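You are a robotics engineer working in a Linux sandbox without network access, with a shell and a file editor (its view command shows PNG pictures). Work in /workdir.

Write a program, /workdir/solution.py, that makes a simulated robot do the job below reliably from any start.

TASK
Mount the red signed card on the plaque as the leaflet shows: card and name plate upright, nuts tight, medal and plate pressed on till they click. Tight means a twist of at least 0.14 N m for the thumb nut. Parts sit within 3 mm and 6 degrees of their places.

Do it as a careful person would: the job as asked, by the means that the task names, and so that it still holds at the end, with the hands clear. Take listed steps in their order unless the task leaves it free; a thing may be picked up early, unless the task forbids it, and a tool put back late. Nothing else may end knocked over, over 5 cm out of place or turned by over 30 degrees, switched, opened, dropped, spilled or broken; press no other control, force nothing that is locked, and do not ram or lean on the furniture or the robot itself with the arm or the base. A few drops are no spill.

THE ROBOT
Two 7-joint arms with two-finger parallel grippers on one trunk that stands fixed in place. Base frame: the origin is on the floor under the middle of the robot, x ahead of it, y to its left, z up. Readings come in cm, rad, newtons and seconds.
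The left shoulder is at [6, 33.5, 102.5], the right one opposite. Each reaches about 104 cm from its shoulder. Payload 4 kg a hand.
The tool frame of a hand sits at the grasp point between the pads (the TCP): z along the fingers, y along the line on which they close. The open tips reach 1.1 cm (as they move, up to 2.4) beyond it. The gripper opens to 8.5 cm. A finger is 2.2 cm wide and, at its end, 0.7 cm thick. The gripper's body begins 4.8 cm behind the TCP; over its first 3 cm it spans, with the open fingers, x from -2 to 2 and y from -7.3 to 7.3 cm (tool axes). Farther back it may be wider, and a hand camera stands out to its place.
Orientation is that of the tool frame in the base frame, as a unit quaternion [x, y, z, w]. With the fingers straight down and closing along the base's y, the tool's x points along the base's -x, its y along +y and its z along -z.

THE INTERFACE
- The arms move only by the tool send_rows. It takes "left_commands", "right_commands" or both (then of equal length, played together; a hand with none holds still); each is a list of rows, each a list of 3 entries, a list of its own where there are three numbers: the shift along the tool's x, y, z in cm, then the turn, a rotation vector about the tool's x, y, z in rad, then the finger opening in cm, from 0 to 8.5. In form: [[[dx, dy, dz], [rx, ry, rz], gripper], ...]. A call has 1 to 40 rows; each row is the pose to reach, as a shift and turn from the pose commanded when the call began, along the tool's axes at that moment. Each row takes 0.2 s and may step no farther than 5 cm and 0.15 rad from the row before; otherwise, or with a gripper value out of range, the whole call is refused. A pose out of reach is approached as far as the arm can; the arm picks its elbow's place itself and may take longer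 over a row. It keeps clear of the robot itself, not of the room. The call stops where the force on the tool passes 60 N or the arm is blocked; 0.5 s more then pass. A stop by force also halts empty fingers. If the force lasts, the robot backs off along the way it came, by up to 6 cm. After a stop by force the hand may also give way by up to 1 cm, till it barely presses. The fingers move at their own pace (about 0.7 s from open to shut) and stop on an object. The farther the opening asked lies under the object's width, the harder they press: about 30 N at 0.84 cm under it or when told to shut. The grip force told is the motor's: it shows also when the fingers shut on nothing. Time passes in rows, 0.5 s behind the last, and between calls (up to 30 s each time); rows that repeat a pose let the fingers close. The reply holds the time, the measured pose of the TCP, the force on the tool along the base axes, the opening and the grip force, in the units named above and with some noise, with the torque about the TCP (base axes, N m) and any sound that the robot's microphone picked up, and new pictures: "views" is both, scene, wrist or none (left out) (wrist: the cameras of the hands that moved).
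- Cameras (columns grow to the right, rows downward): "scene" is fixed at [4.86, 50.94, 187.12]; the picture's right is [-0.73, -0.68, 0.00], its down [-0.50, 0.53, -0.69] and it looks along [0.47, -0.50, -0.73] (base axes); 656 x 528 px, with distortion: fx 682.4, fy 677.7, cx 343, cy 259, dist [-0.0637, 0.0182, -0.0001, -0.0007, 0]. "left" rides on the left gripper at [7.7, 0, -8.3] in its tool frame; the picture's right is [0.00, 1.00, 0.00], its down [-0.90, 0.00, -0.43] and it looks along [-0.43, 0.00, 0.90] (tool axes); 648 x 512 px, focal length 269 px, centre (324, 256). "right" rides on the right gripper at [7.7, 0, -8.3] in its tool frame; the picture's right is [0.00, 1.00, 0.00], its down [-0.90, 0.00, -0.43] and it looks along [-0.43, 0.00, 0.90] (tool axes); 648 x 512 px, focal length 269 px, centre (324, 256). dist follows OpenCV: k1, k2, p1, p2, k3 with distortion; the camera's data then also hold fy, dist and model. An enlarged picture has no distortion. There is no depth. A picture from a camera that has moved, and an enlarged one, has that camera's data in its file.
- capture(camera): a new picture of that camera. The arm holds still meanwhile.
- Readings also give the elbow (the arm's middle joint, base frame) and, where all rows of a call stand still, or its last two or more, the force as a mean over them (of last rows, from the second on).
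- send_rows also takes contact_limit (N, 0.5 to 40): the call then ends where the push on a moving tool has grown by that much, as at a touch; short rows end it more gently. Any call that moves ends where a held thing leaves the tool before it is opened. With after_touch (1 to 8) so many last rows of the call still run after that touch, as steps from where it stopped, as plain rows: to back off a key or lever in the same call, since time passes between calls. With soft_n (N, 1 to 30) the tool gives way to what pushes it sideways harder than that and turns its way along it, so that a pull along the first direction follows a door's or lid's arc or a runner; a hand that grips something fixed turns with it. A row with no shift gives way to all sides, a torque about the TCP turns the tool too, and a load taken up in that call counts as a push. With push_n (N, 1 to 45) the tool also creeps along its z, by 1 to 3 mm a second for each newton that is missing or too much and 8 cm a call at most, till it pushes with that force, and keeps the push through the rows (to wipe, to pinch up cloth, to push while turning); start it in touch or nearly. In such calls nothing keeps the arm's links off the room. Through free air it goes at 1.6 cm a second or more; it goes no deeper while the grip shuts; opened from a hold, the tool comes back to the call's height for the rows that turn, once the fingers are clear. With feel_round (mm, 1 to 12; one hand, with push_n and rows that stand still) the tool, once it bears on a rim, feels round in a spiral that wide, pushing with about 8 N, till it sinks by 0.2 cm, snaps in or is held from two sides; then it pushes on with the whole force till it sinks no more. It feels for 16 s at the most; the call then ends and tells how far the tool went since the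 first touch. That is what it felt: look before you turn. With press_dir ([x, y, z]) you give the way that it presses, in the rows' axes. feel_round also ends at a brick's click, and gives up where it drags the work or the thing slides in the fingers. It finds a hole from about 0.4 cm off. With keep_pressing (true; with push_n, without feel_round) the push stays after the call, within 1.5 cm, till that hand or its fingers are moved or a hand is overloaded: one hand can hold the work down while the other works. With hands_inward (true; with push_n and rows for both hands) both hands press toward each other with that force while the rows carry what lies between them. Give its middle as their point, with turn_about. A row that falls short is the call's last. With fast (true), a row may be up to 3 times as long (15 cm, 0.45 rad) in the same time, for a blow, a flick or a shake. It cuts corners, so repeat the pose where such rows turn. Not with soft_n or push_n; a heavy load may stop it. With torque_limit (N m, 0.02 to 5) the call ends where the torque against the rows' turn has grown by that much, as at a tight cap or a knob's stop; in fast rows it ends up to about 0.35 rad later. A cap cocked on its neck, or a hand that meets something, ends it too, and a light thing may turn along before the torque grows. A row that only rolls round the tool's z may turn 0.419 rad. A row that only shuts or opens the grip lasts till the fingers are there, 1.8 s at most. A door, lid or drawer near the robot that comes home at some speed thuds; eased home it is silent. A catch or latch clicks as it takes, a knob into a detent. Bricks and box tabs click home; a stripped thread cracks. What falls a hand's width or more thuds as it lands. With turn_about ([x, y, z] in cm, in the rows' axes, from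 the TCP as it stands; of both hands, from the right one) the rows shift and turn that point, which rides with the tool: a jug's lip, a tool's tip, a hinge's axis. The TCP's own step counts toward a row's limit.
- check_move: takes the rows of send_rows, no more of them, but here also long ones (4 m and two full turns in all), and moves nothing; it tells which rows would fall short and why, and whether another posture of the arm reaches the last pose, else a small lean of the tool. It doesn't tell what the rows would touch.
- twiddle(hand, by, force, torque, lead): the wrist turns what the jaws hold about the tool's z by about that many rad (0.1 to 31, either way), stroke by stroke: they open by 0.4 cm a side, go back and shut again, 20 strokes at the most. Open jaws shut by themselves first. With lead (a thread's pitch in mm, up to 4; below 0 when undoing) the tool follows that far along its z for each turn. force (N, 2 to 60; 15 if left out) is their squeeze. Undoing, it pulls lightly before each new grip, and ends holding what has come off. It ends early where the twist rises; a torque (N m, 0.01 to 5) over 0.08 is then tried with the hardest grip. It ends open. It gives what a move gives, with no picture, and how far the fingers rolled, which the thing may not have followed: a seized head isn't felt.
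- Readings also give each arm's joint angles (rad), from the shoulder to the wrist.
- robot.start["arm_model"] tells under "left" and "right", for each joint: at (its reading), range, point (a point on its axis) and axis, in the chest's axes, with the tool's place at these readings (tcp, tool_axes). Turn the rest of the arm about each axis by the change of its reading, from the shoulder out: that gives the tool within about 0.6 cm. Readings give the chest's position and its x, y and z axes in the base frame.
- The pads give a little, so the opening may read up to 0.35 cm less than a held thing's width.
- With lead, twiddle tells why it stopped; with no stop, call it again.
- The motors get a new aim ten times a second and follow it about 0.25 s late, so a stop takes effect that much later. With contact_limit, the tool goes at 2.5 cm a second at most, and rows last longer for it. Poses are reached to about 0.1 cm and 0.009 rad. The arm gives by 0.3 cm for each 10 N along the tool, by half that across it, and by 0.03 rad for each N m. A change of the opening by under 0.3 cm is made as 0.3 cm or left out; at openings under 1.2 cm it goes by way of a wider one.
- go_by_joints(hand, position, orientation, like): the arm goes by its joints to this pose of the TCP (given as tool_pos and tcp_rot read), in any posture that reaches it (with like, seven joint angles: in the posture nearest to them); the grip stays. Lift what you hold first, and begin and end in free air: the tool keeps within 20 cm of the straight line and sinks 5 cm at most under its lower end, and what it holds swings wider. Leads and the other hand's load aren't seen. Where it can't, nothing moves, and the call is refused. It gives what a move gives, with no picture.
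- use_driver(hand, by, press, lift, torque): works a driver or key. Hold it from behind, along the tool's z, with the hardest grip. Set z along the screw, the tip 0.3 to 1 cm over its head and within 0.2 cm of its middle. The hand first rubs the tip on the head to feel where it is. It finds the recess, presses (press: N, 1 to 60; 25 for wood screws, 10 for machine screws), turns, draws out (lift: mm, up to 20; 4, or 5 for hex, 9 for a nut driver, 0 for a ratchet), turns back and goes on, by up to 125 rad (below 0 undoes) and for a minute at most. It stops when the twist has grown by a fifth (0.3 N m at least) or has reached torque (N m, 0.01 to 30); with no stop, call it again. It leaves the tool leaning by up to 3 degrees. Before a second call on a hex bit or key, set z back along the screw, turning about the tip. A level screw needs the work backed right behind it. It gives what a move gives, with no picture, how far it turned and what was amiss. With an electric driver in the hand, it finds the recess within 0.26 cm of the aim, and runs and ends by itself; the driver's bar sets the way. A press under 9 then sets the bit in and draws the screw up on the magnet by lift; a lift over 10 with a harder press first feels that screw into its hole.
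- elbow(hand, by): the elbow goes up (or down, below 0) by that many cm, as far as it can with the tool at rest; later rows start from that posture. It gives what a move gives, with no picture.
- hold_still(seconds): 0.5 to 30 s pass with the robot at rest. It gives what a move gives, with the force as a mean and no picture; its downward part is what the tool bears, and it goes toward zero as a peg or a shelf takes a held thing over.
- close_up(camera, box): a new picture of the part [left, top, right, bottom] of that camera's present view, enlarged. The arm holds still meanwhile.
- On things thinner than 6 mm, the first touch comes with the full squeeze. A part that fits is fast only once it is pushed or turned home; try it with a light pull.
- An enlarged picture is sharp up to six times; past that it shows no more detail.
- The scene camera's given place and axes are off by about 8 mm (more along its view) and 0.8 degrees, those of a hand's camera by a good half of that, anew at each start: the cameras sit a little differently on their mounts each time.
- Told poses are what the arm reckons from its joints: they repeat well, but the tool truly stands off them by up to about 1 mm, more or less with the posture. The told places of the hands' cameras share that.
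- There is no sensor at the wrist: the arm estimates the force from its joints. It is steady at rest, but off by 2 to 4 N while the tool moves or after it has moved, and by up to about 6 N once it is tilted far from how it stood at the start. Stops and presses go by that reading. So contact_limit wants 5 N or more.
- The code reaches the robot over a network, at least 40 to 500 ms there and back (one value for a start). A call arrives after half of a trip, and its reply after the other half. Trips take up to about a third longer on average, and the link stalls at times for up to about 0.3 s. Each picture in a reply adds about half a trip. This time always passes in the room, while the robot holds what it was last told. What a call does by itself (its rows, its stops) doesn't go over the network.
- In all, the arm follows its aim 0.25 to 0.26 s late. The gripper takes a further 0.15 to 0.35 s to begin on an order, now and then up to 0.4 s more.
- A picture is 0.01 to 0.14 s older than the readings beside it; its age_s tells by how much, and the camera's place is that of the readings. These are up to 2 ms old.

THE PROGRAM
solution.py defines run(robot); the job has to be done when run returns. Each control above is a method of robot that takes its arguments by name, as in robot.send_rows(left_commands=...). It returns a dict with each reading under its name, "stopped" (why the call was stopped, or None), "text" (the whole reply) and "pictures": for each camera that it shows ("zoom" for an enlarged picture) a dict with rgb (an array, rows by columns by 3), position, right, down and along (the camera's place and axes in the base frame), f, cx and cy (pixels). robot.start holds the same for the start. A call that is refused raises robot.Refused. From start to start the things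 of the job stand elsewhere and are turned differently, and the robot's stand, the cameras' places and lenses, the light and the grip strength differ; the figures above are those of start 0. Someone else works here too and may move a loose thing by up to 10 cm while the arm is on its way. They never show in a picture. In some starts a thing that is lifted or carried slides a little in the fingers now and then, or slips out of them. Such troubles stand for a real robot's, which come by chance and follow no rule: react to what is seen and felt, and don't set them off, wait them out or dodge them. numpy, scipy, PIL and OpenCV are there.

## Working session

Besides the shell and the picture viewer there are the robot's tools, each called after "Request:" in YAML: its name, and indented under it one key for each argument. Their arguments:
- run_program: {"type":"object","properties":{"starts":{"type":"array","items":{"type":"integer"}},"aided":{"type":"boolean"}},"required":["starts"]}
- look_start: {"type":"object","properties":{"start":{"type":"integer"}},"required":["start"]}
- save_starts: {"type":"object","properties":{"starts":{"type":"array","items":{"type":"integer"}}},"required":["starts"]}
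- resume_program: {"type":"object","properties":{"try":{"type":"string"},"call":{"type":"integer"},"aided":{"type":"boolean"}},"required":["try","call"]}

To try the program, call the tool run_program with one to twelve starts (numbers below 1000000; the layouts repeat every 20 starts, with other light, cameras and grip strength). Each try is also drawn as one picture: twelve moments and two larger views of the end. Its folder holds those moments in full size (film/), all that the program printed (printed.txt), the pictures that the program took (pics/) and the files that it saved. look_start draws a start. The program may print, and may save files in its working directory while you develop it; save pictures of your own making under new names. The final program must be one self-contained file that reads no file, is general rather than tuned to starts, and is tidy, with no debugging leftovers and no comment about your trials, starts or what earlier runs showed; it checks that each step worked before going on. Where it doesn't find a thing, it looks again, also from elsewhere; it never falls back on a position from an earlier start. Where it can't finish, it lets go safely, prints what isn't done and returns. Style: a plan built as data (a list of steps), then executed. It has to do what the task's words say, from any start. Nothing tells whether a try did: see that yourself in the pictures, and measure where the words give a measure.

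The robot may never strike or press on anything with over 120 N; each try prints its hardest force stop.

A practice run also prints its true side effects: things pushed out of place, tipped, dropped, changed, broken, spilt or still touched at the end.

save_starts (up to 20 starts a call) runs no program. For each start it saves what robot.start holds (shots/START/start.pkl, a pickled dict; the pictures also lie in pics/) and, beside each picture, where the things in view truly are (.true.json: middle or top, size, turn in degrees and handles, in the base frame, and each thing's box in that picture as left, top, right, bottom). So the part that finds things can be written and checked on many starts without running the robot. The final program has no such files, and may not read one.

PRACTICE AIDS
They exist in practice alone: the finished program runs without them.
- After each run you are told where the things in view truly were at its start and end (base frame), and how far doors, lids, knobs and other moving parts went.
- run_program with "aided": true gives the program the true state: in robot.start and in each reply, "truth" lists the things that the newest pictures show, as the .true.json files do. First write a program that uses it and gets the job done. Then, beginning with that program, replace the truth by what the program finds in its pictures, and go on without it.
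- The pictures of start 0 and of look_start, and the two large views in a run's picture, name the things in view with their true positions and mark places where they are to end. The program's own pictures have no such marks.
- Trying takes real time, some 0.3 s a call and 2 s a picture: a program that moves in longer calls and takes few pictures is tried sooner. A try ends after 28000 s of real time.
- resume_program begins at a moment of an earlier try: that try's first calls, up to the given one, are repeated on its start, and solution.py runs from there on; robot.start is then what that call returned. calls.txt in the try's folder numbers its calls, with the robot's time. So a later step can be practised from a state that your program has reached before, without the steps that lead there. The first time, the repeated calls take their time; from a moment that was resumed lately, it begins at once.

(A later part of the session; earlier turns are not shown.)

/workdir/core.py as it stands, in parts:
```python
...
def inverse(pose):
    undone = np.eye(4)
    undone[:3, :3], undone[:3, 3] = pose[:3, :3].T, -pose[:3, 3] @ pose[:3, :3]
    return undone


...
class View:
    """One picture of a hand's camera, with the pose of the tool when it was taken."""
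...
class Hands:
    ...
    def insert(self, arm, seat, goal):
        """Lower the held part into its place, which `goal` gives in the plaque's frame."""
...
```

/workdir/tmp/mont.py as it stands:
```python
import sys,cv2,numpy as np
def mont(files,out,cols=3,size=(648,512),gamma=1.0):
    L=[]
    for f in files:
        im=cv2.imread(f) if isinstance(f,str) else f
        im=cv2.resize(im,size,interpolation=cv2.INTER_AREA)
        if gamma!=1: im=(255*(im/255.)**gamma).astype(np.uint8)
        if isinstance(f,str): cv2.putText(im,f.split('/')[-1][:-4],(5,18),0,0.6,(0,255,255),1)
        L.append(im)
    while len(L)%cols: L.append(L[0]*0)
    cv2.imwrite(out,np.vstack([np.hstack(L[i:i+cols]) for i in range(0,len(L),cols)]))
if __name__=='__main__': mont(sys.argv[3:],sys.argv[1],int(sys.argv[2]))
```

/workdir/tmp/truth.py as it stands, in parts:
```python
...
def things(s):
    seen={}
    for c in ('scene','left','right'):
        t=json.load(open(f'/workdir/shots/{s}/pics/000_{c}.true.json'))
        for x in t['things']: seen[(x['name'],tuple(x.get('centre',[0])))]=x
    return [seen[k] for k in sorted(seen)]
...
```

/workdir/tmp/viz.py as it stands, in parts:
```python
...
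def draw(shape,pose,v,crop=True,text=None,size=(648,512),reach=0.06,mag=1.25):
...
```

```bash
cd /workdir && cat src/90_hands.py src/95_job.py dev/log.py build.py
```

```text
# ---------------------------------------------------------------------------------------------
# Handling
# ---------------------------------------------------------------------------------------------

SQUEEZE = 0.42               # how far under a thing's width the fingers are sent
CLEAR = 4.0                  # height over the plaque at which a part clears all that is on it
TOUCH = 10.0                 # push at which a lowered thing has landed
PRESS = 36.0                 # push that sends the medal or the plate home
THREAD_LEAD, TIGHT = 1.0, 0.22   # mm a turn, N m
# Where to aim next, along and across the fingers' faces, if a part lands on a rim.
OTHER_AIMS = ((0, 0), (0.08, 0), (-0.08, 0), (0, 0.07), (0, -0.07), (0.16, 0), (-0.16, 0))


@dataclass
class Seat:
    """Where a part belongs on the plaque, and how far above that it first meets its counterpart."""
    kind: Kind
    pose: np.ndarray
    entry: float


class Hands:
    """Takes things up, lays them down, and fits them."""

    def __init__(self, robot, bench, motion, eyes, planner):
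        self.robot, self.bench, self.motion, self.eyes, self.planner = robot, bench, motion, eyes, planner

    def reach_round(self, thing, way):
        """Bring the open fingers to either side of a thing."""
        arm = way.arm
        self.motion.go(arm, thing.pose @ inverse(way.held) @ shift(z=-APPROACH), way.width + SLACK)
        thing.pose = self.eyes.confirm(arm, thing)
        tool = thing.pose @ inverse(way.held)
        arm.move(tool @ shift(z=-1.5))
        arm.settle(tool @ shift(z=-1.5), 0.06)
        if arm.move(tool, step=0.3, contact_limit=TOUCH):
            arm.settle(tool)
        if np.linalg.norm(arm.position - tool[:3, 3]) > 0.15:
            thing.seen_by = None
            arm.move(tool @ shift(z=-APPROACH))
            raise Setback(f"the fingers did not get round the {thing.kind.name}")

    def pick(self, thing, way):
        arm = way.arm
        self.reach_round(thing, way)
        thing.seen_by, self.eyes.overview = None, []
        arm.fingers(way.width - SQUEEZE)
        arm.holding, arm.held = thing, way.held
        dbg('grip', thing.kind.name, arm.name, arm.pose, 'open', arm.opening, 'N', arm.squeeze, 'err', (inverse(arm.pose) @ thing.pose - way.held)[:3, 3])  #DBG
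        if not arm.grips() or abs(arm.opening - way.width) > 0.3:
            self.let_go(arm)
            raise Setback(f"the fingers did not close properly on the {thing.kind.name}")
        arm.move(shift(z=2.5) @ arm.pose, step=0.8)
        self.eyes.check_hold(arm)

    def let_go(self, arm):
        """Open the fingers and draw them back along themselves."""
        arm.holding.pose = arm.pose @ arm.held
        arm.holding = None
        arm.fingers(min(MAX_OPENING, max(arm.opening, arm.grip + SQUEEZE) + SLACK))
        self.draw_back(arm)

    def draw_back(self, arm):
        arm.move(arm.pose @ shift(z=-APPROACH), step=1.5)

    def lay_down(self, arm, goal):
        self.motion.go(arm, shift(z=1.6) @ goal @ inverse(arm.held))
        self.eyes.check_hold(arm)
        hull = arm.holding.kind.shape.hull
        sink = apply(arm.pose @ arm.held, hull)[:, 2].min() - apply(goal, hull)[:, 2].min()
        arm.move(shift(z=-sink - 0.03) @ arm.pose, step=0.2, contact_limit=TOUCH)
        dbg('laid', arm.pose @ arm.held, 'goal', goal, 'tool', arm.pose)  #DBG
        self.let_go(arm)

    def free_hands(self):
        """After a setback: lay down what is still held, and note where something was lost."""
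        for arm in self.motion.arms:
            thing = arm.holding
            if thing and not arm.grips():
                lost = arm.pose @ arm.held
                arm.holding, thing.pose = None, placed(lost, [*lost[:2, 3], self.bench.table + thing.kind.height])
            elif thing:
                arm.move(shift(z=2.0) @ arm.pose, step=1.0)
                way = Transfer(arm, arm.held, arm.grip + SQUEEZE)
                way = next(self.planner.lay_downs(thing, [(0.0, way)]), (replace(way, goal=thing.pose),))[0]
                self.lay_down(arm, way.goal)

    def insert(self, arm, seat, goal):
        """Lower the held part into its place, which `goal` gives in the plaque's frame."""
        board, kind = self.bench.plaque, seat.kind

        def tool_at(rise):
            return board.pose @ shift(z=rise) @ goal @ inverse(arm.held)

        self.motion.go(arm, arm.within_reach(tool_at(CLEAR - goal[2, 3] - kind.shape.low[2]), 1.5))
        for aim in OTHER_AIMS:
            self.eyes.check_hold(arm)
            hidden_by = [*self.bench.on_plaque(), (kind.shape, arm.pose @ arm.held)]
            self.bench.move_plaque(self.eyes.confirm(arm, board, LEVEL, hidden_by))
            if self.bench.room(tool_at(0.25), arm.opening, (arm.holding,)) < 0:
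                raise Setback(f"the {kind.name} has slid too far in the fingers")
            if kind is nut and (lean(arm.held) > 0.07 or abs(arm.held[0, 3]) > 0.12):
                raise Setback("the thumb nut sits askew in the fingers")
            aside = shift(*(tool_at(0)[:3, :2] @ aim * [1, 1, 0]))
            arm.move(aside @ tool_at(seat.entry + 0.4), step=1.5)
            arm.settle(aside @ tool_at(seat.entry + 0.4), 0.015)
            dbg('above', (arm.pose - aside @ tool_at(seat.entry + 0.4))[:3, 3], 'roll', arm.roll, 'F', arm.force)  #DBG
            arm.move(aside @ tool_at(-0.12), step=0.12, contact_limit=TOUCH)
            rise = arm.position[2] - tool_at(0)[2, 3]
            dbg('insert', kind.name, aim, 'rise', rise, 'off', (arm.pose - tool_at(rise))[:2, 3], 'F', arm.force, 'N', arm.squeeze)  #DBG
            if not arm.grips():
                raise Setback(f"the {kind.name} has slipped out of the fingers")
            if rise < (seat.entry + 0.15 if kind is nut else seat.entry - 0.2):
                return
            arm.move(tool_at(seat.entry + 1.5), step=1.0)
        raise Setback(f"the {kind.name} does not go into its place")

    def screw_down(self, arm, thing):
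        """Turn the nut between the fingers down its stud until it is tight."""
        arm.holding = None
        try:
            for _ in range(5):
                reply = arm.read(self.robot.twiddle(hand=arm.name, by=31.0, lead=THREAD_LEAD, torque=TIGHT))
                thing.pose = arm.pose @ arm.held
                dbg('twiddle', thing.pose, 'roll', arm.roll, 'open', arm.opening, 'F', arm.force, reply.get('fingers rolled'), reply.get('strokes'), reply['stopped'])  #DBG
                if reply["stopped"]:
                    break
        finally:
            arm.grip = arm.opening
            self.draw_back(arm)
        if "torque asked" not in (reply["stopped"] or ""):
            raise Setback("the thumb nut did not come tight")

    def press_home(self, thing):
        """Push a part down with the shut fingertips; tell whether it clicked."""
        top = shift(z=tip_reach(0.0)) @ thing.pose
        options = [(0.0, Transfer(arm, inverse(pointing_down(top[:3, 3], angle)) @ thing.pose, 0.0))
                   for arm in self.motion.arms for angle in heading(top) + np.arange(4) * np.pi / 2]
        _, way = next(cheapest_first(options, lambda way: stretch(way, thing.pose),
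                                     lambda way: self.planner.tightness(thing, way, thing.pose)), (0, None))
        if way is None:
            raise Setback(f"no hand can press on the {thing.kind.name}")
        arm, tool = way.arm, thing.pose @ inverse(way.held)
        self.motion.go(arm, tool @ shift(z=-1.0), 0.0)
        arm.settle(tool @ shift(z=-0.4), 0.06)
        arm.move(tool @ shift(z=2.0), step=0.12, contact_limit=PRESS)
        clicked = "click" in arm.reply["text"]
        dbg('press', arm.name, 'sank', tool[2, 3] - arm.position[2], 'F', arm.force, clicked)  #DBG
        self.draw_back(arm)
        return clicked


# ---------------------------------------------------------------------------------------------
# The job
# ---------------------------------------------------------------------------------------------

class Job:
    """The actions that the steps of the plan are made of."""

    def __init__(self, robot):
        self.bench = Bench()
        self.motion = Motion(robot, self.bench)
        self.eyes = Eyes(self.bench, self.motion)
        self.planner = Planner(self.bench, self.motion.arms)
        self.hands = Hands(robot, self.bench, self.motion, self.eyes, self.planner)

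    def get_ready(self):
        self.motion.get_ready()

    def calibrate(self):
        self.eyes.find_table()
        self.eyes.find_fixture(leaflet)
        for arm in self.motion.arms:
            self.eyes.calibrate(arm)

    def survey(self):
        """Find everything on the table."""
        board = self.bench.plaque
        self.bench.things = [board, *self.bench.all(leaflet)]
        self.eyes.locate(board)
        self.bench.table = board.pose[2, 3] - plaque.height
        self.eyes.overview = []
        for kind in (leaflet, frame_rest, card_rest):
            self.eyes.find_fixture(kind)
        for kind in (card, other_card, medal, plate, cover, bed, nut, nut, nut, nut):
            self.bench.things.append(self.eyes.search(Thing(kind, np.eye(4))))
        self.bench.keep_off_walls(self.motion.arms[1].shoulder)

    def place_of(self, seat):
        """The seat's pose in the base frame; the card's goes by the bed as it truly lies."""
        if seat.kind is card:
            return self.bench.all(bed)[0].pose @ shift(z=-0.1)
        return self.bench.plaque.pose @ seat.pose

    def misfit(self, thing, seat):
        """How far a part is from its seat: sideways, upward, and by its turn."""
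        error = inverse(self.place_of(seat)) @ thing.pose
        period = 2 * np.pi / thing.kind.alike
        error = error @ turn(z=-period * round(heading(error) / period))
        angle = np.arccos(np.clip(error[2, 2], -1, 1)) if thing.kind is nut else np.linalg.norm(rotvec(error))
        return np.linalg.norm(error[:2, 3]), error[2, 3], angle

    def is_begun(self, thing, seat):
        """Whether a part already stands in its seat, though perhaps not yet home."""
        aside, rise, angle = self.misfit(thing, seat)
        return aside < 0.25 and angle < 0.1 and rise < (seat.entry + 0.1 if seat.kind in (nut, medal, plate) else 0.2)

    def part_for(self, seat):
        """The loose part to use for a seat: one that is there already, else the one that lies best."""
        def effort(thing):
            if self.misfit(thing, seat)[0] < 1.0:
                return 0.0
            return (self.planner.onto_seat(thing, thing.pose, self.place_of(seat)) or [99.0 - thing.pose[2, 2]])[0]

        loose = [thing for thing in self.bench.all(seat.kind) if thing.seat is None]
        return min(loose, key=effort) if len(loose) > 1 else loose[0]

    def bring(self, seat):
        """Get a part into its seat; gives the part, and the arm if that still holds it."""
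        thing, board = self.part_for(seat), self.bench.plaque
        for _ in range(12):
            if board.seen_by is None:
                self.eyes.locate_plaque(self.motion.nearest(board.middle))
            if thing.seen_by is None:
                self.eyes.locate(thing)
            if self.is_begun(thing, seat):
                return thing, None
            way = self.planner.next_transfer(thing, self.place_of(seat))
            dbg('plan', thing.kind.name, way.arm.name, 'final' if way.final else 'relay', 'w', way.width, 'held', way.held, 'pick', thing.pose @ inverse(way.held), 'place', way.goal @ inverse(way.held))  #DBG
            if way.final and board.seen_by is not way.arm:
                self.eyes.locate_plaque(way.arm)
            elif thing.seen_by is not way.arm:
                self.eyes.locate(thing, way.arm)
            elif way.final:
                self.hands.pick(thing, way)
                self.hands.insert(way.arm, seat, inverse(board.pose) @ way.goal)
                return thing, way.arm
            else:
                self.hands.pick(thing, way)
                self.hands.lay_down(way.arm, way.goal)
        raise Setback(f"the {seat.kind.name} could not be brought to its place")

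    def accept(self, thing, seat, arm=None):
        """Look whether a part sits home; from then on it counts as one with the plaque."""
        board, kind = self.bench.plaque, seat.kind
        arm = arm or board.seen_by
        thing.seat, thing.seen_by = seat.pose, None
        try:
            self.bench.move_plaque(board.pose)
            self.eyes.locate_plaque(arm)
        finally:
            thing.seat = None
        twists = np.arange(3) * 0.17 if kind is nut else (0.0,)
        found = best_fits(kind.shape, [shift(z=rise) @ self.place_of(seat) @ turn(z=twist)
                                       for rise in (0.0, 0.4) for twist in twists], board.views, (0.3, 0.2, *FINE), 1)[0]
        thing.pose = found.pose
        aside, rise, angle = self.misfit(thing, seat)
        dbg('accept', kind.name, 'score', found.score, 'aside', aside, 'rise', rise, 'deg', np.degrees(angle), (inverse(self.place_of(seat)) @ thing.pose)[:3, 3])  #DBG
        dpic('accept ' + kind.name, board.views, (kind.name, found.pose), ('plaque', board.pose))  #DBG
        if found.score < 0.7 * kind.sure or aside > 0.25 or abs(rise) > 0.2 or angle > 0.09:
            raise Setback(f"the {kind.name} does not sit home")
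        local = inverse(board.pose) @ found.pose
        thing.seat = shift(*local[:2, 3], seat.pose[2, 3]) @ turn(z=heading(local))
        self.bench.move_plaque(board.pose)

    def lay_on(self, seat):
        thing, arm = self.bring(seat)
        if arm:
            self.hands.let_go(arm)
        self.accept(thing, seat, arm)

    def screw_on(self, seat):
        thing, arm = self.bring(seat)
        if arm is None:
            way = self.planner.next_transfer(thing, self.place_of(seat))
            arm, way.arm.held = way.arm, way.held
            self.hands.reach_round(thing, way)
        thing.seen_by = None
        self.hands.screw_down(arm, thing)
        self.accept(thing, seat, arm)

    def press_on(self, seat):
        thing, arm = self.bring(seat)
        if arm:
            self.hands.let_go(arm)
        thing.seen_by = None
        self.hands.press_home(thing)
        self.accept(thing, seat, arm)

    def clear_hands(self):
        for arm in self.motion.arms:
            self.motion.park(arm)


@dataclass
class Step:
    title: str
    action: object
    arguments: tuple = ()
    tries: int = 6


PLAN = [
    Step("bring the hands in front", Job.get_ready, tries=2),
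    Step("calibrate the hands' cameras", Job.calibrate, tries=2),
    Step("find the parts", Job.survey, tries=2),
    Step("set the card bed on the studs", Job.lay_on, (Seat(bed, shift(FRAME_X, 0, 1.2), 2.5),)),
    Step("lay the red card upright in the bed", Job.lay_on, (Seat(card, shift(FRAME_X, 0, 1.1), 0.4),)),
    Step("set the cover on the studs", Job.lay_on, (Seat(cover, shift(FRAME_X, 0, 1.8), 1.3),)),
    *[Step(f"screw thumb nut {number} down tight", Job.screw_on, (Seat(nut, shift(*STUDS[index], 3.2), 0.7),))
      for number, index in enumerate((0, 3, 1, 2), 1)],
    Step("press the medal on", Job.press_on, (Seat(medal, shift(*MEDAL_HOLE, 0.7), 0.8),)),
    Step("press the name plate on, upright", Job.press_on, (Seat(plate, shift(*PLATE_SLOT, 0.7), 0.8),)),
    Step("take the hands away", Job.clear_hands, tries=2),
]


def carry_out(job, step):
    """Try a step until it has worked; tell whether it did."""
    for _ in range(step.tries):
        try:
            job.hands.free_hands()
            dbg('STEP', step.title)  #DBG
            step.action(job, *step.arguments)
            return True
        except Setback as setback:
            dbg('SETBACK', setback)  #DBG
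            print(f"{step.title}: {setback}")
    return False


def run(robot):
    job = Job(robot)
    for index, step in enumerate(PLAN):
        if not carry_out(job, step):
            print("Not done:", "; ".join(left.title for left in PLAN[index:]))
            return
    print("The card is mounted.")
import os,pickle,time,traceback
_LOG=open('log.txt','w'); _S={'n':0,'clock':0}
def _f(x):
    if isinstance(x,np.ndarray) and x.shape==(4,4): return '[%.2f %.2f %.2f|%.1f° t%.1f°]'%(*x[:3,3],np.degrees(heading(x)),np.degrees(np.arccos(np.clip(x[2,2],-1,1))))
    if isinstance(x,np.ndarray): return '['+' '.join('%.3f'%v for v in x.ravel())+']'
    if isinstance(x,(float,np.floating)): return '%.2f'%x
    return str(x)
def dbg(*a): print('%4.0f #%d'%(_S['clock'],_S['n']),*map(_f,a),file=_LOG,flush=True)
def dpic(tag,views,*pairs):
    os.makedirs('dbg',exist_ok=True)
    pickle.dump(dict(views=[dict(png=cv2.imencode('.png',v.rgb)[1],f=v.focal,c=v.middle,tool=v.tool,camera=v.camera,opening=v.opening) for v in views],pairs=[(k,p) for k,p in pairs]),open('dbg/%04d_%s.pkl'%(_S['n'],tag.replace(' ','_')),'wb'))
class _Spy:
    def __init__(s,robot): s._r=robot; s.start=robot.start; s.Refused=robot.Refused
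    def __getattr__(s,name):
        def call(**k):
            try: r=getattr(s._r,name)(**k)
            except s.Refused as e: dbg('REFUSED',name,e); raise
            _S['n']+=1; _S['clock']=r.get('clock',_S['clock'])
            odd=[l for l in r['text'].splitlines() if any(w in l for w in('reach','sound','hear','click','thud','crack','left the','stopped','slid','slip'))]
            if odd: dbg('   >',name,' | '.join(odd)[:260])
            return r
        return call
_run=run
def run(robot):
    t=time.time()
    try: _run(_Spy(robot))
    except Exception: dbg(traceback.format_exc()); print(traceback.format_exc()[-400:])
    dbg('END real',time.time()-t,'cpu',time.process_time())
#!/usr/bin/env python3
"""build.py [final | dev/driver.py ...]: concatenates src/*.py into core.py (always with #DBG lines) and solution.py.
'final' strips the lines marked #DBG; otherwise dev/log.py and the drivers are appended."""
import sys,glob
s=''.join(open(f).read() for f in sorted(glob.glob('/workdir/src/*.py'))).rstrip()+'\n'
open('/workdir/core.py','w').write(s+'\ndef dbg(*a,**k): pass\ndef dpic(*a,**k): pass\n')
if sys.argv[1:]==['final']: s=''.join(l for l in s.splitlines(True) if '#DBG' not in l)
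else:
    for d in ['/workdir/dev/log.py']+sys.argv[1:]: s+='\n\n'+open(d).read()
open('/workdir/solution.py','w').write(s)
```

```bash
cd /workdir && cat runs/012_start60/log.txt | cut -c1-260; ls runs/012_start60 runs/012_start60/dbg; cat tmp/viz.py; cat tmp/truth.py
```

```text
   0 #0 STEP bring the hands in front
  16 #2 STEP calibrate the hands' cameras
  30 #15 table 0.60 [56.28 -7.12 96.41|-88.5° t0.0°] 0.70 [56.81 -7.54 95.70|-88.8° t0.1°]
  30 #15 fixture leaflet 0.46/0.58[66.52 -3.14 93.50|-88.1° t63.0°] 0.29/0.51[66.96 -21.60 93.50|-90.2° t63.0°] 0.25/0.37[37.84 1.76 93.50|-88.5° t63.0°]
  68 #35 calibrate left cover [56.165 19.886 96.096] 0.63 [0.168 0.356 -0.363] [0.683 -0.462 0.002]
 102 #55 calibrate right red card [55.995 -33.786 95.796] 0.78 [0.411 0.417 0.195] [0.076 0.381 -0.289]
 102 #55 STEP find the parts
 115 #62 inspect right plaque [56.812 -7.543 94.996] -> [56.63 -8.08 95.19|-88.4° t0.3°] fit 0.40 colour 0.51 above -0.57
 134 #76 fixture leaflet 0.50/0.89[66.92 -3.36 92.99|-90.1° t63.0°] 0.32/0.55[66.90 -20.68 92.99|-90.0° t63.0°] 0.27/0.66[66.96 10.96 92.99|-90.2° t63.0°]
 134 #76 fixture rest of bed and cover 0.84/0.72[54.22 15.10 93.79|-89.9° t0.0°] 0.56/0.48[33.73 37.66 93.79|90.2° t0.0°] 0.52/0.61[30.50 -38.51 93.79|-0.1° t0.0°]
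 134 #76 fixture rest of the cards 0.61/0.75[51.82 -29.52 93.79|-88.6° t0.1°] 0.20/0.65[54.71 14.72 93.79|0.0° t0.1°] 0.16/0.45[66.96 -8.42 93.79|-88.4° t0.0°]
 134 #76 sighting red card 0.74 [56.20 -34.59 95.29|-86.4° t0.0°]
 144 #82 inspect right red card [56.202 -34.588 95.293] -> [55.89 -34.54 95.44|-88.7° t0.2°] fit 0.65 colour 0.79 above 2.12
 144 #82 sighting blue card 0.80 [55.73 -24.08 95.29|-86.4° t0.0°]
 153 #88 inspect right blue card [55.735 -24.085 95.293] -> [55.78 -24.19 95.10|-88.2° t2.0°] fit 0.55 colour 0.82 above 1.62
 153 #88 sighting medal 0.49 [43.56 -23.45 94.89|13.8° t0.0°]
 161 #94 inspect right medal [43.556 -23.447 94.893] -> [43.21 -23.24 95.57|30.8° t13.5°] fit 0.54 colour 0.68 above 0.97
 161 #94 sighting name plate 0.42 [46.79 -45.10 94.89|-175.8° t0.0°]
 171 #100 inspect right name plate [46.785 -45.096 94.893] -> [46.89 -45.11 94.64|5.8° t3.2°] fit 0.53 colour 0.53 above 0.10
 171 #100 sighting cover 0.64 [56.58 20.22 95.59|92.0° t0.0°]
 183 #107 inspect left cover [56.576 20.219 95.593] -> [56.48 20.21 95.66|90.0° t0.3°] fit 0.66 colour 0.59 above 2.03
 183 #107 sighting card bed 0.68 [56.60 10.20 96.19|86.4° t0.0°]
 192 #113 inspect left card bed [56.598 10.203 96.193] -> [56.61 9.78 95.98|89.8° t0.8°] fit 0.37 colour 0.74 above 1.69
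 192 #113 sighting thumb nut 0.64 [43.56 8.05 94.59|0.0° t0.0°]
 200 #119 inspect left thumb nut [43.556 8.053 94.593] -> [43.28 8.28 94.85|2.3° t16.8°] fit 0.72 colour 0.69 above 0.33
 200 #119 sighting thumb nut 0.57 [44.08 0.53 94.59|0.0° t0.0°]
 207 #125 inspect left thumb nut [44.081 0.528 94.593] -> [44.05 0.75 94.54|-7.8° t0.3°] fit 0.69 colour 0.63 above 0.14
 207 #125 sighting thumb nut 0.56 [43.48 26.89 94.59|0.0° t0.0°]
 217 #131 inspect left thumb nut [43.480 26.887 94.593] -> [43.38 26.78 94.51|11.6° t0.3°] fit 0.60 colour 0.65 above 0.11
 217 #131 sighting thumb nut 0.53 [60.46 26.71 94.59|0.0° t0.0°]
 224 #137 inspect left thumb nut [60.455 26.712 94.593] -> [60.48 26.65 94.49|6.3° t0.6°] fit 0.77 colour 0.67 above 0.09
 224 #137 STEP set the card bed on the studs
 224 #137 plan card bed left final w 7.00 held [0.00 0.00 0.53|-90.0° t180.0°] pick [56.62 9.78 96.52|-0.2° t179.2°] place [56.52 -4.08 96.90|1.6° t179.7°]
 232 #143 plaque left [56.61 -7.92 95.23|-88.6° t0.3°] 0.28
 232 #143 plan card bed left final w 7.00 held [0.00 0.00 0.53|-90.0° t180.0°] pick [56.62 9.78 96.52|-0.2° t179.2°] place [56.51 -3.92 96.94|1.4° t179.7°]
 235 #146 confirm card bed [-0.103 0.023 0.143] [-0.055 -0.901 0.134] joint 0.37 own 0.55
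 243 #154 grip card bed left [56.48 9.82 96.69|-0.1° t179.4°] open 7.01 N 20.60 err [0.035 0.022 0.031]
 246 #157 hold card bed 0.60[-0.024 0.025 0.014][-0.501 0.509 -0.054] 0.63[-0.029 0.025 0.042][-0.468 0.331 -0.033]
 250 #160 hold card bed 0.42[0.000 0.001 0.010][0.030 -0.339 0.018] 0.44[-0.158 -0.007 0.065][0.057 0.182 0.109]
 252 #162 confirm plaque [0.069 0.010 -0.002] [-0.002 -0.001 -0.084] joint 0.28 own 0.23
 257 #168 above [-0.057 -0.040 -0.084] roll -0.68 F [1.600 -0.400 -1.200]
 259 #169    > send_rows stopped in row 11 (left hand): the force on the tool changed by as much as was asked; the commanded pose now lies on the row's line, as far along as the tool got
 259 #169 insert card bed (0, 0) rise 2.38 off [-0.028 -0.008] F [1.600 -0.100 0.900] N 20.00
 261 #172 hold card bed 0.43[-0.001 0.001 0.005][0.017 -0.272 0.006] 0.46[-0.147 -0.006 0.050][0.059 0.254 0.110]
 264 #174 confirm plaque [0.004 -0.001 -0.004] [0.000 -0.001 -0.005] joint 0.27 own 0.22
 269 #180 above [-0.009 -0.032 0.045] roll -0.68 F [2.500 2.300 -1.400]
 272 #181    > send_rows stopped in row 12 (left hand): the force on the tool changed by as much as was asked; the commanded pose now lies on the row's line, as far along as the tool got
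 272 #181 insert card bed (0.08, 0) rise 2.41 off [0.050 -0.008] F [0.600 1.300 0.300] N 20.50
 274 #184 hold card bed 0.42[-0.032 -0.001 0.004][0.102 -0.543 0.017] 0.47[-0.117 -0.007 0.032][0.095 -0.275 0.091]
 276 #186 confirm plaque [-0.000 -0.006 0.002] [-0.001 0.000 0.102] joint 0.27 own 0.21
 281 #192 above [0.041 -0.052 -0.041] roll -0.69 F [2.300 2.500 0.000]
 287 #194 insert card bed (-0.08, 0) rise 0.02 off [-0.098 -0.059] F [0.200 -2.700 2.500] N 20.40
 295 #202 plaque left [56.67 -7.96 95.14|-88.7° t0.3°] 0.39
 295 #202 accept card bed score 0.21 aside 0.05 rise 0.02 deg 0.48 [-0.045 0.016 0.020]
 295 #202 STEP lay the red card upright in the bed
 295 #202 plan red card right final w 6.35 held [0.00 0.00 1.58|90.0° t180.0°] pick [55.90 -34.53 97.02|1.3° t179.8°] place [56.58 -3.90 97.80|1.4° t179.7°]
 305 #209 plaque right [56.62 -8.14 95.24|-88.6° t0.3°] 0.36
 305 #209 plan red card right final w 6.35 held [0.00 0.00 1.58|90.0° t180.0°] pick [55.90 -34.53 97.02|1.3° t179.8°] place [56.53 -4.08 97.90|1.4° t179.7°]
 309 #212 confirm red card [0.086 -0.006 -0.044] [0.711 0.067 0.157] joint 0.54 own 0.54
 321 #225 grip red card right [55.91 -34.58 96.93|2.1° t178.9°] open 5.92 N 0.20 err [0.043 -0.029 -0.042]
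 323 #227 SETBACK the fingers did not close properly on the red card
 323 #227 STEP lay the red card upright in the bed
 329 #233 inspect right red card [55.941 -34.573 95.598] -> [55.93 -34.28 95.34|-88.0° t0.4°] fit 0.68 colour 0.77 above 2.01
 329 #233 plan red card right final w 6.35 held [0.00 0.00 1.58|90.0° t180.0°] pick [55.92 -34.27 96.92|2.0° t179.6°] place [56.53 -4.08 97.90|1.4° t179.7°]
 334 #236 confirm red card [0.018 0.000 -0.021] [0.006 0.072 -0.020] joint 0.66 own 0.79
 344 #246 grip red card right [55.88 -34.37 97.12|1.9° t179.5°] open 5.89 N 2.80 err [0.057 -0.086 0.224]
 346 #248 SETBACK the fingers did not close properly on the red card
 346 #248 STEP lay the red card upright in the bed
 352 #254 inspect right red card [55.894 -34.366 95.788] -> [55.84 -33.88 95.35|-88.7° t0.5°] fit 0.72 colour 0.76 above 2.02
 352 #254 plan red card right final w 6.35 held [0.00 0.00 1.58|90.0° t180.0°] pick [55.83 -33.88 96.93|1.3° t179.5°] place [56.53 -4.08 97.90|1.4° t179.7°]
 358 #257 confirm red card [0.023 -0.002 -0.039] [0.474 -0.063 -0.009] joint 0.67 own 0.67
 369 #270 grip red card right [55.82 -33.91 96.93|1.4° t179.1°] open 5.92 N 0.10 err [0.022 -0.025 0.035]
 371 #272 SETBACK the fingers did not close properly on the red card
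 371 #272 STEP lay the red card upright in the bed
 377 #278 inspect right red card [55.848 -33.910 95.598] -> [55.78 -33.56 95.45|-89.6° t0.5°] fit 0.72 colour 0.75 above 2.11
 377 #278 plan red card right final w 6.35 held [0.00 0.00 1.58|90.0° t180.0°] pick [55.77 -33.56 97.03|0.4° t179.5°] place [56.53 -4.08 97.90|1.4° t179.7°]
 383 #281 confirm red card [0.055 0.002 -0.125] [0.310 -0.333 -0.110] joint 0.59 own 0.75
 392 #291 grip red card right [55.83 -33.53 97.17|0.5° t179.0°] open 5.79 N 1.40 err [-0.024 0.008 0.265]
 394 #293 SETBACK the fingers did not close properly on the red card
 394 #293 STEP lay the red card upright in the bed
 400 #299 inspect right red card [55.858 -33.544 95.838] -> [55.87 -33.75 95.33|-89.7° t1.0°] fit 0.77 colour 0.77 above 1.94
 400 #299 plan red card right final w 6.35 held [0.00 0.00 1.58|90.0° t180.0°] pick [55.84 -33.75 96.91|0.3° t179.0°] place [56.53 -4.08 97.90|1.4° t179.7°]
 405 #302 confirm red card [0.025 0.005 0.015] [-0.842 0.057 -0.140] joint 0.76 own 0.85
 417 #315 grip red card right [55.90 -33.72 97.15|0.3° t179.7°] open 5.92 N 0.30 err [-0.006 0.020 0.225]
 419 #317 SETBACK the fingers did not close properly on the red card
 419 #317 STEP lay the red card upright in the bed
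 425 #323 inspect right red card [55.903 -33.727 95.818] -> [55.85 -33.73 95.44|-89.8° t0.2°] fit 0.80 colour 0.76 above 2.13
 425 #323 plan red card right final w 6.35 held [0.00 0.00 1.58|90.0° t180.0°] pick [55.85 -33.73 97.03|0.2° t179.8°] place [56.53 -4.08 97.90|1.4° t179.7°]
 430 #326 confirm red card [0.060 -0.002 -0.122] [0.110 -0.157 -0.025] joint 0.68 own 0.84
 442 #339 grip red card right [55.89 -33.71 96.85|0.0° t179.4°] open 5.92 N 0.10 err [0.013 0.010 -0.055]
 444 #341 SETBACK the fingers did not close properly on the red card
 444 #341 END real 741.68 cpu 75.28
runs/012_start60:
calls.txt
dbg
film
film.png
log.txt
pics
printed.txt
solution.py

runs/012_start60/dbg:
0015_overview.pkl
0062_inspect_plaque.pkl
0076_overview.pkl
0082_inspect_red_card.pkl
0088_inspect_blue_card.pkl
0094_inspect_medal.pkl
0100_inspect_name_plate.pkl
0107_inspect_cover.pkl
0113_inspect_card_bed.pkl
0119_inspect_thumb_nut.pkl
0125_inspect_thumb_nut.pkl
0131_inspect_thumb_nut.pkl
0137_inspect_thumb_nut.pkl
0146_confirm_card_bed.pkl
0157_hold_card_bed.pkl
0160_hold_card_bed.pkl
0162_confirm_plaque.pkl
0172_hold_card_bed.pkl
0174_confirm_plaque.pkl
0184_hold_card_bed.pkl
0186_confirm_plaque.pkl
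0202_accept_card_bed.pkl
0212_confirm_red_card.pkl
0233_inspect_red_card.pkl
0236_confirm_red_card.pkl
0254_inspect_red_card.pkl
0257_confirm_red_card.pkl
0278_inspect_red_card.pkl
0281_confirm_red_card.pkl
0299_inspect_red_card.pkl
0302_confirm_red_card.pkl
0323_inspect_red_card.pkl
0326_confirm_red_card.pkl
import sys,pickle,time; sys.path.insert(0,'/workdir'); sys.path.insert(0,'/workdir/tmp')
import core; from core import *
from truth import things
from mont import mont
np.set_printoptions(precision=3,suppress=True,linewidth=170)
def V(e,mount=None): return View(e['pic'],e['tool'],e['mount'] if mount is None else mount,e['opening'])
def draw(shape,pose,v,crop=True,text=None,size=(648,512),reach=0.06,mag=1.25):
    im=v.rgb[...,::-1].copy()
    P=v.project(apply(pose,shape.hull)); lo,hi=P.min(0),P.max(0)
    if crop:
        k=min(size[0]/(hi-lo)[0],size[1]/(hi-lo)[1])/mag; o=(lo+hi)/2*k-np.array(size)/2
    else: k=size[0]/648;o=np.zeros(2)
    im=cv2.warpAffine(im,np.array([[k,0,-o[0]],[0,k,-o[1]]]),size,flags=cv2.INTER_CUBIC)
    p,a,off,c=find_edges(shape,pose,v,reach)
    for q,f,cl in zip(v.project(apply(pose,p))*k-o,off,c):
        col=(0,255,0) if abs(f)<reach/2 and cl>0.3 else (0,0,255)
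        cv2.circle(im,tuple(int(x) for x in q*16),12,col,-1,cv2.LINE_AA,4)
    if text: cv2.putText(im,text,(4,16),0,.55,(0,255,255),1)
    return im
def tpose(t,dz):
    return shift(*t['centre'])@turn(z=np.radians(t['yaw']))@shift(z=dz)
KN={'walnut plaque':(plaque,-0.1),'card bed':(bed,.6),'acrylic cover':(cover,.3),'signed card':(card,.2),'football medal':(medal,.75),'name plate':(plate,.75),'thumb nut':(nut,.7)}
import re,ast
def truths(s):
    """complete truth of a layout from the aided pictures of a collection"""
    T={}
    for t in things(s%20): T[(t['name'],tuple(np.round(t.get('centre',[0]))))]=t
    try:
        for e in pickle.load(open(f'/workdir/data/d{s}.pkl','rb')):
            tr=e['truth']; tr=tr['things'] if isinstance(tr,dict) else tr
            for t in tr or []:
                if 'yaw' in t and not any(u['name']==t['name'] and np.linalg.norm(np.subtract(u['centre'],t['centre']))<1 for u in T.values()): T[(t['name'],tuple(t['centre']))]=t
    except FileNotFoundError: pass
    return list(T.values())
import json,pickle,numpy as np
def things(s):
    seen={}
    for c in ('scene','left','right'):
        t=json.load(open(f'/workdir/shots/{s}/pics/000_{c}.true.json'))
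        for x in t['things']: seen[(x['name'],tuple(x.get('centre',[0])))]=x
    return [seen[k] for k in sorted(seen)]
def start(s): return pickle.load(open(f'/workdir/shots/{s}/start.pkl','rb'))
```

View /workdir/runs/012_start60/film.png

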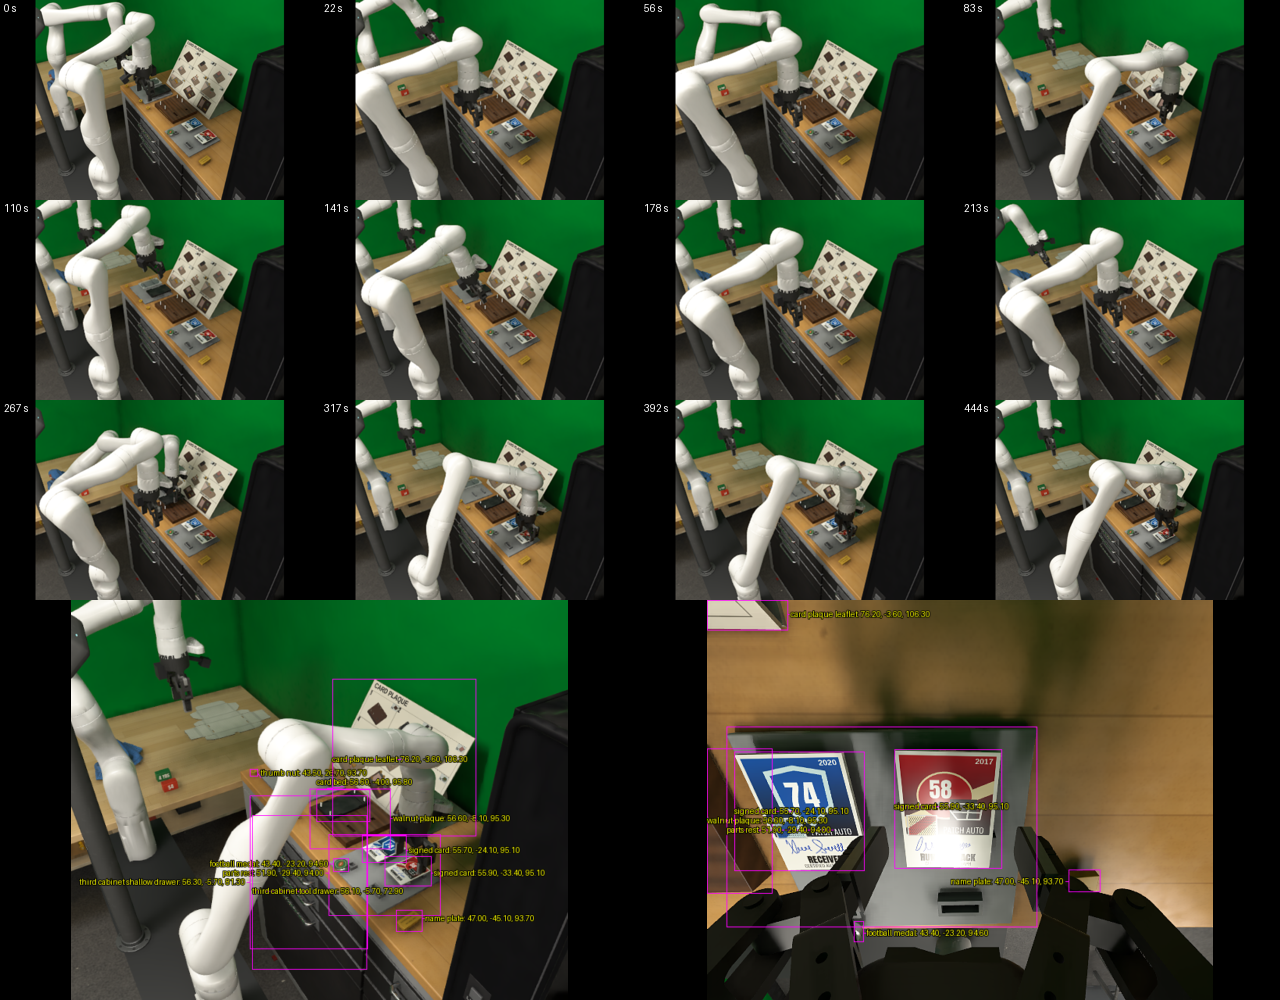

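```bash
cd /workdir && sed -n 205,228p runs/012_start60/calls.txt | cut -c1-420; cat tmp/mont.py; python3 -c "
import sys; sys.path.insert(0,'tmp')
from truth import *
for t in things(0): print({k:v for k,v in t.items() if k!='box'})
" | cut -c1-260
```

```text
205 302.1 s hold_still
206 302.1 s close_up
207 303.6 s send_rows
208 304.7 s hold_still
209 304.7 s close_up
210 308.1 s send_rows
211 309.2 s hold_still
212 309.2 s close_up
213 310.2 s send_rows
214 311.0 s send_rows
215 311.7 s send_rows
216 312.5 s send_rows
217 313.3 s send_rows
218 314.1 s send_rows
219 315.7 s send_rows
220 316.5 s send_rows
221 317.3 s send_rows
222 318.0 s send_rows
223 318.8 s send_rows
224 319.6 s send_rows
225 320.8 s send_rows
226 322.0 s send_rows
227 322.9 s send_rows
228 325.2 s send_rows
import sys,cv2,numpy as np
def mont(files,out,cols=3,size=(648,512),gamma=1.0):
    L=[]
    for f in files:
        im=cv2.imread(f) if isinstance(f,str) else f
        im=cv2.resize(im,size,interpolation=cv2.INTER_AREA)
        if gamma!=1: im=(255*(im/255.)**gamma).astype(np.uint8)
        if isinstance(f,str): cv2.putText(im,f.split('/')[-1][:-4],(5,18),0,0.6,(0,255,255),1)
        L.append(im)
    while len(L)%cols: L.append(L[0]*0)
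    cv2.imwrite(out,np.vstack([np.hstack(L[i:i+cols]) for i in range(0,len(L),cols)]))
if __name__=='__main__': mont(sys.argv[3:],sys.argv[1],int(sys.argv[2]))
{'name': 'acrylic cover', 'centre': [56.5, 20.2, 95.3], 'size': [7.0, 13.2, 0.6], 'yaw': -90.0, 'tilt': 0, 'foot_top_z': [95.0, 95.6]}
{'name': 'card bed', 'centre': [56.5, 9.8, 95.6], 'size': [7.0, 13.2, 1.2], 'yaw': -90.0, 'tilt': 0, 'foot_top_z': [95.0, 96.2]}
{'name': 'football medal', 'centre': [43.4, -23.2, 94.6], 'size': [3.6, 3.5, 1.5], 'yaw': -150.0, 'tilt': 9, 'foot_top_z': [93.5, 95.7]}
{'name': 'name plate', 'centre': [47.0, -45.1, 93.7], 'size': [5.4, 2.6, 1.5], 'yaw': 6.0, 'tilt': 0, 'foot_top_z': [93.0, 94.5]}
{'name': 'parts rest', 'centre': [51.9, -29.4, 94.0], 'size': [20.0, 19.0, 2.0], 'yaw': -89.0, 'tilt': 0, 'foot_top_z': [93.0, 95.0]}
{'name': 'signed card', 'centre': [55.7, -24.1, 95.1], 'size': [6.4, 8.9, 0.3], 'yaw': -89.0, 'tilt': 0, 'foot_top_z': [95.0, 95.3]}
{'name': 'signed card', 'centre': [56.0, -34.5, 95.1], 'size': [6.4, 8.9, 0.3], 'yaw': -89.0, 'tilt': 0, 'foot_top_z': [95.0, 95.3]}
{'name': 'thumb nut', 'centre': [43.5, 26.7, 93.7], 'size': [2.1, 2.1, 1.4], 'yaw': -90.0, 'tilt': 0, 'foot_top_z': [93.0, 94.4]}
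{'name': 'thumb nut', 'centre': [43.6, 8.2, 93.8], 'size': [2.1, 2.1, 1.4], 'yaw': -44.0, 'tilt': 15, 'foot_top_z': [92.8, 94.9]}
{'name': 'thumb nut', 'centre': [44.1, 0.7, 93.7], 'size': [2.1, 2.1, 1.4], 'yaw': -173.0, 'tilt': 0, 'foot_top_z': [93.0, 94.4]}
{'name': 'thumb nut', 'centre': [60.6, 26.6, 93.7], 'size': [2.1, 2.1, 1.4], 'yaw': 81.0, 'tilt': 0, 'foot_top_z': [93.0, 94.4]}
{'name': 'walnut plaque', 'centre': [56.6, -8.1, 95.3], 'size': [18.0, 16.0, 4.7], 'yaw': -89.0, 'tilt': 0, 'foot_top_z': [93.0, 97.7]}
```

```bash
cd /workdir && cat > tmp/dv.py <<'EOF'
"""dv.py out.png cols pkl... : draws the fitted shapes in the saved debug views"""
from viz import *
import glob
KINDS={k.name:k for k in (plaque,leaflet,frame_rest,card_rest,other_card,bed,card,cover,nut,medal,plate)}
def load(f):
    d=pickle.load(open(f,'rb')); vs=[]
    for e in d['views']:
        rgb=cv2.imdecode(e['png'],1)
        vs.append(View(dict(rgb=rgb,f=e['f'],cx=e['c'][0],cy=e['c'][1]),e['tool'],inverse(e['tool'])@e['camera'],e['opening']))
    return vs,d['pairs']
if __name__=='__main__':
    ims=[]
    for f in sys.argv[3:]:
        sel=None
        if ':' in f: f,sel=f.split(':'); sel=[int(x) for x in sel.split(',')]
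        vs,pairs=load(f)
        for i,v in enumerate(vs):
            if sel and i not in sel and i-len(vs) not in sel: continue
            t=f.split('/')[-1][:-4]
            if pairs: ims.append(draw(KINDS[pairs[0][0]].shape,pairs[0][1],v,text=t))
            else: ims.append(v.rgb[...,::-1].copy())
    mont(ims,sys.argv[1],int(sys.argv[2]))
EOF
cd tmp && D=../runs/012_start60/dbg && python3 dv.py a.png 3 $D/0119* $D/0113* $D/0094*
```

```text
(no output)
```

View /workdir/tmp/a.png

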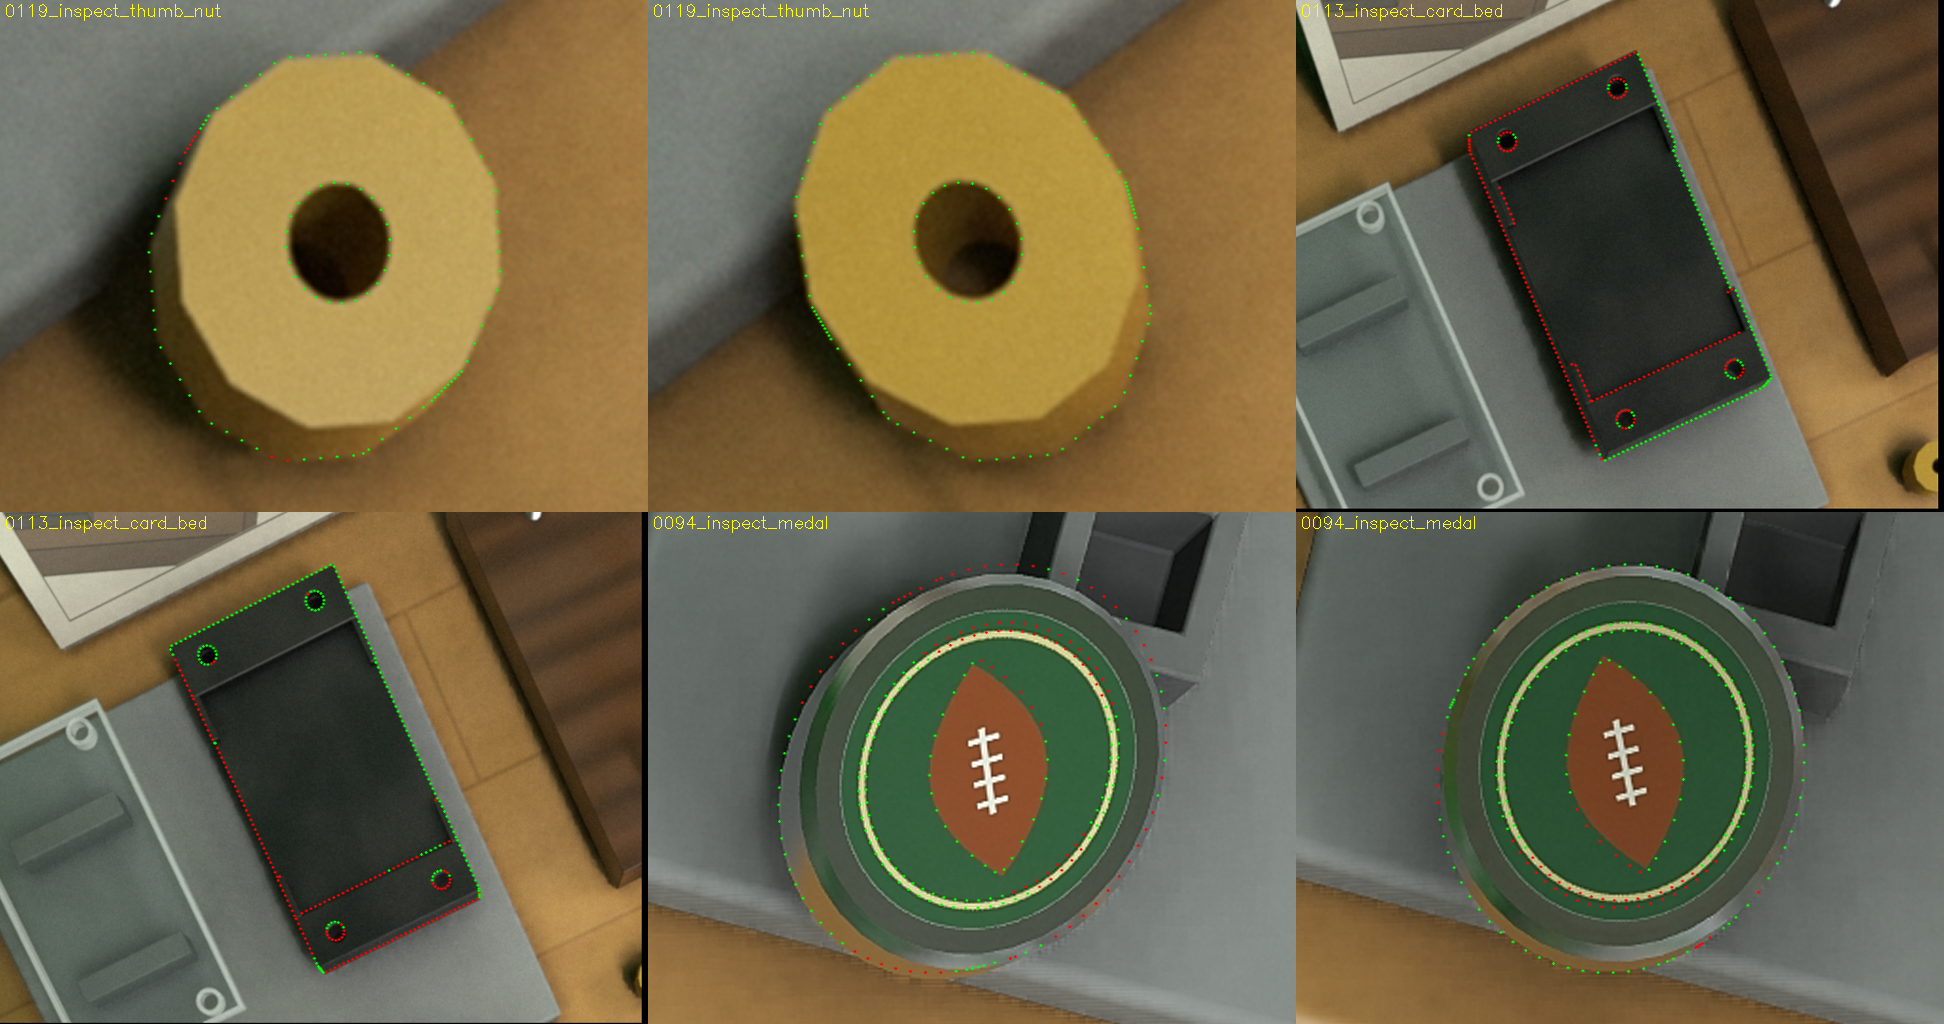

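```bash
cd /workdir/tmp && ls ../runs/012_start60/pics | head -12; cat ../runs/012_start60/pics/$(ls ../runs/012_start60/pics | grep zoom.json | head -1); echo; sed -n 88,96p ../runs/012_start60/calls.txt; sed -n 113,120p ../runs/012_start60/calls.txt
```

```text
000_left.json
000_left.png
000_right.json
000_right.png
000_scene.json
000_scene.png
007_zoom.json
007_zoom.png
011_zoom.json
011_zoom.png
015_zoom.json
015_zoom.png
{"position": [38.14, 33.54, 140.48], "right": [0.0021, -1.0, 0.0028], "down": [-1.0, -0.0021, 0.0051], "along": [-0.0051, -0.0028, -1.0], "f": 476.8, "cx": 326.7, "cy": 362.5, "age_s": 0.038}
88 153.3 s close_up
89 157.5 s send_rows
90 158.6 s hold_still
91 158.7 s close_up
92 160.1 s send_rows
93 161.2 s hold_still
94 161.3 s close_up
95 167.1 s send_rows
96 168.2 s hold_still
113 191.9 s close_up
114 196.2 s send_rows
115 197.2 s hold_still
116 197.3 s close_up
117 198.8 s send_rows
118 199.8 s hold_still
119 199.9 s close_up
120 203.6 s send_rows
```

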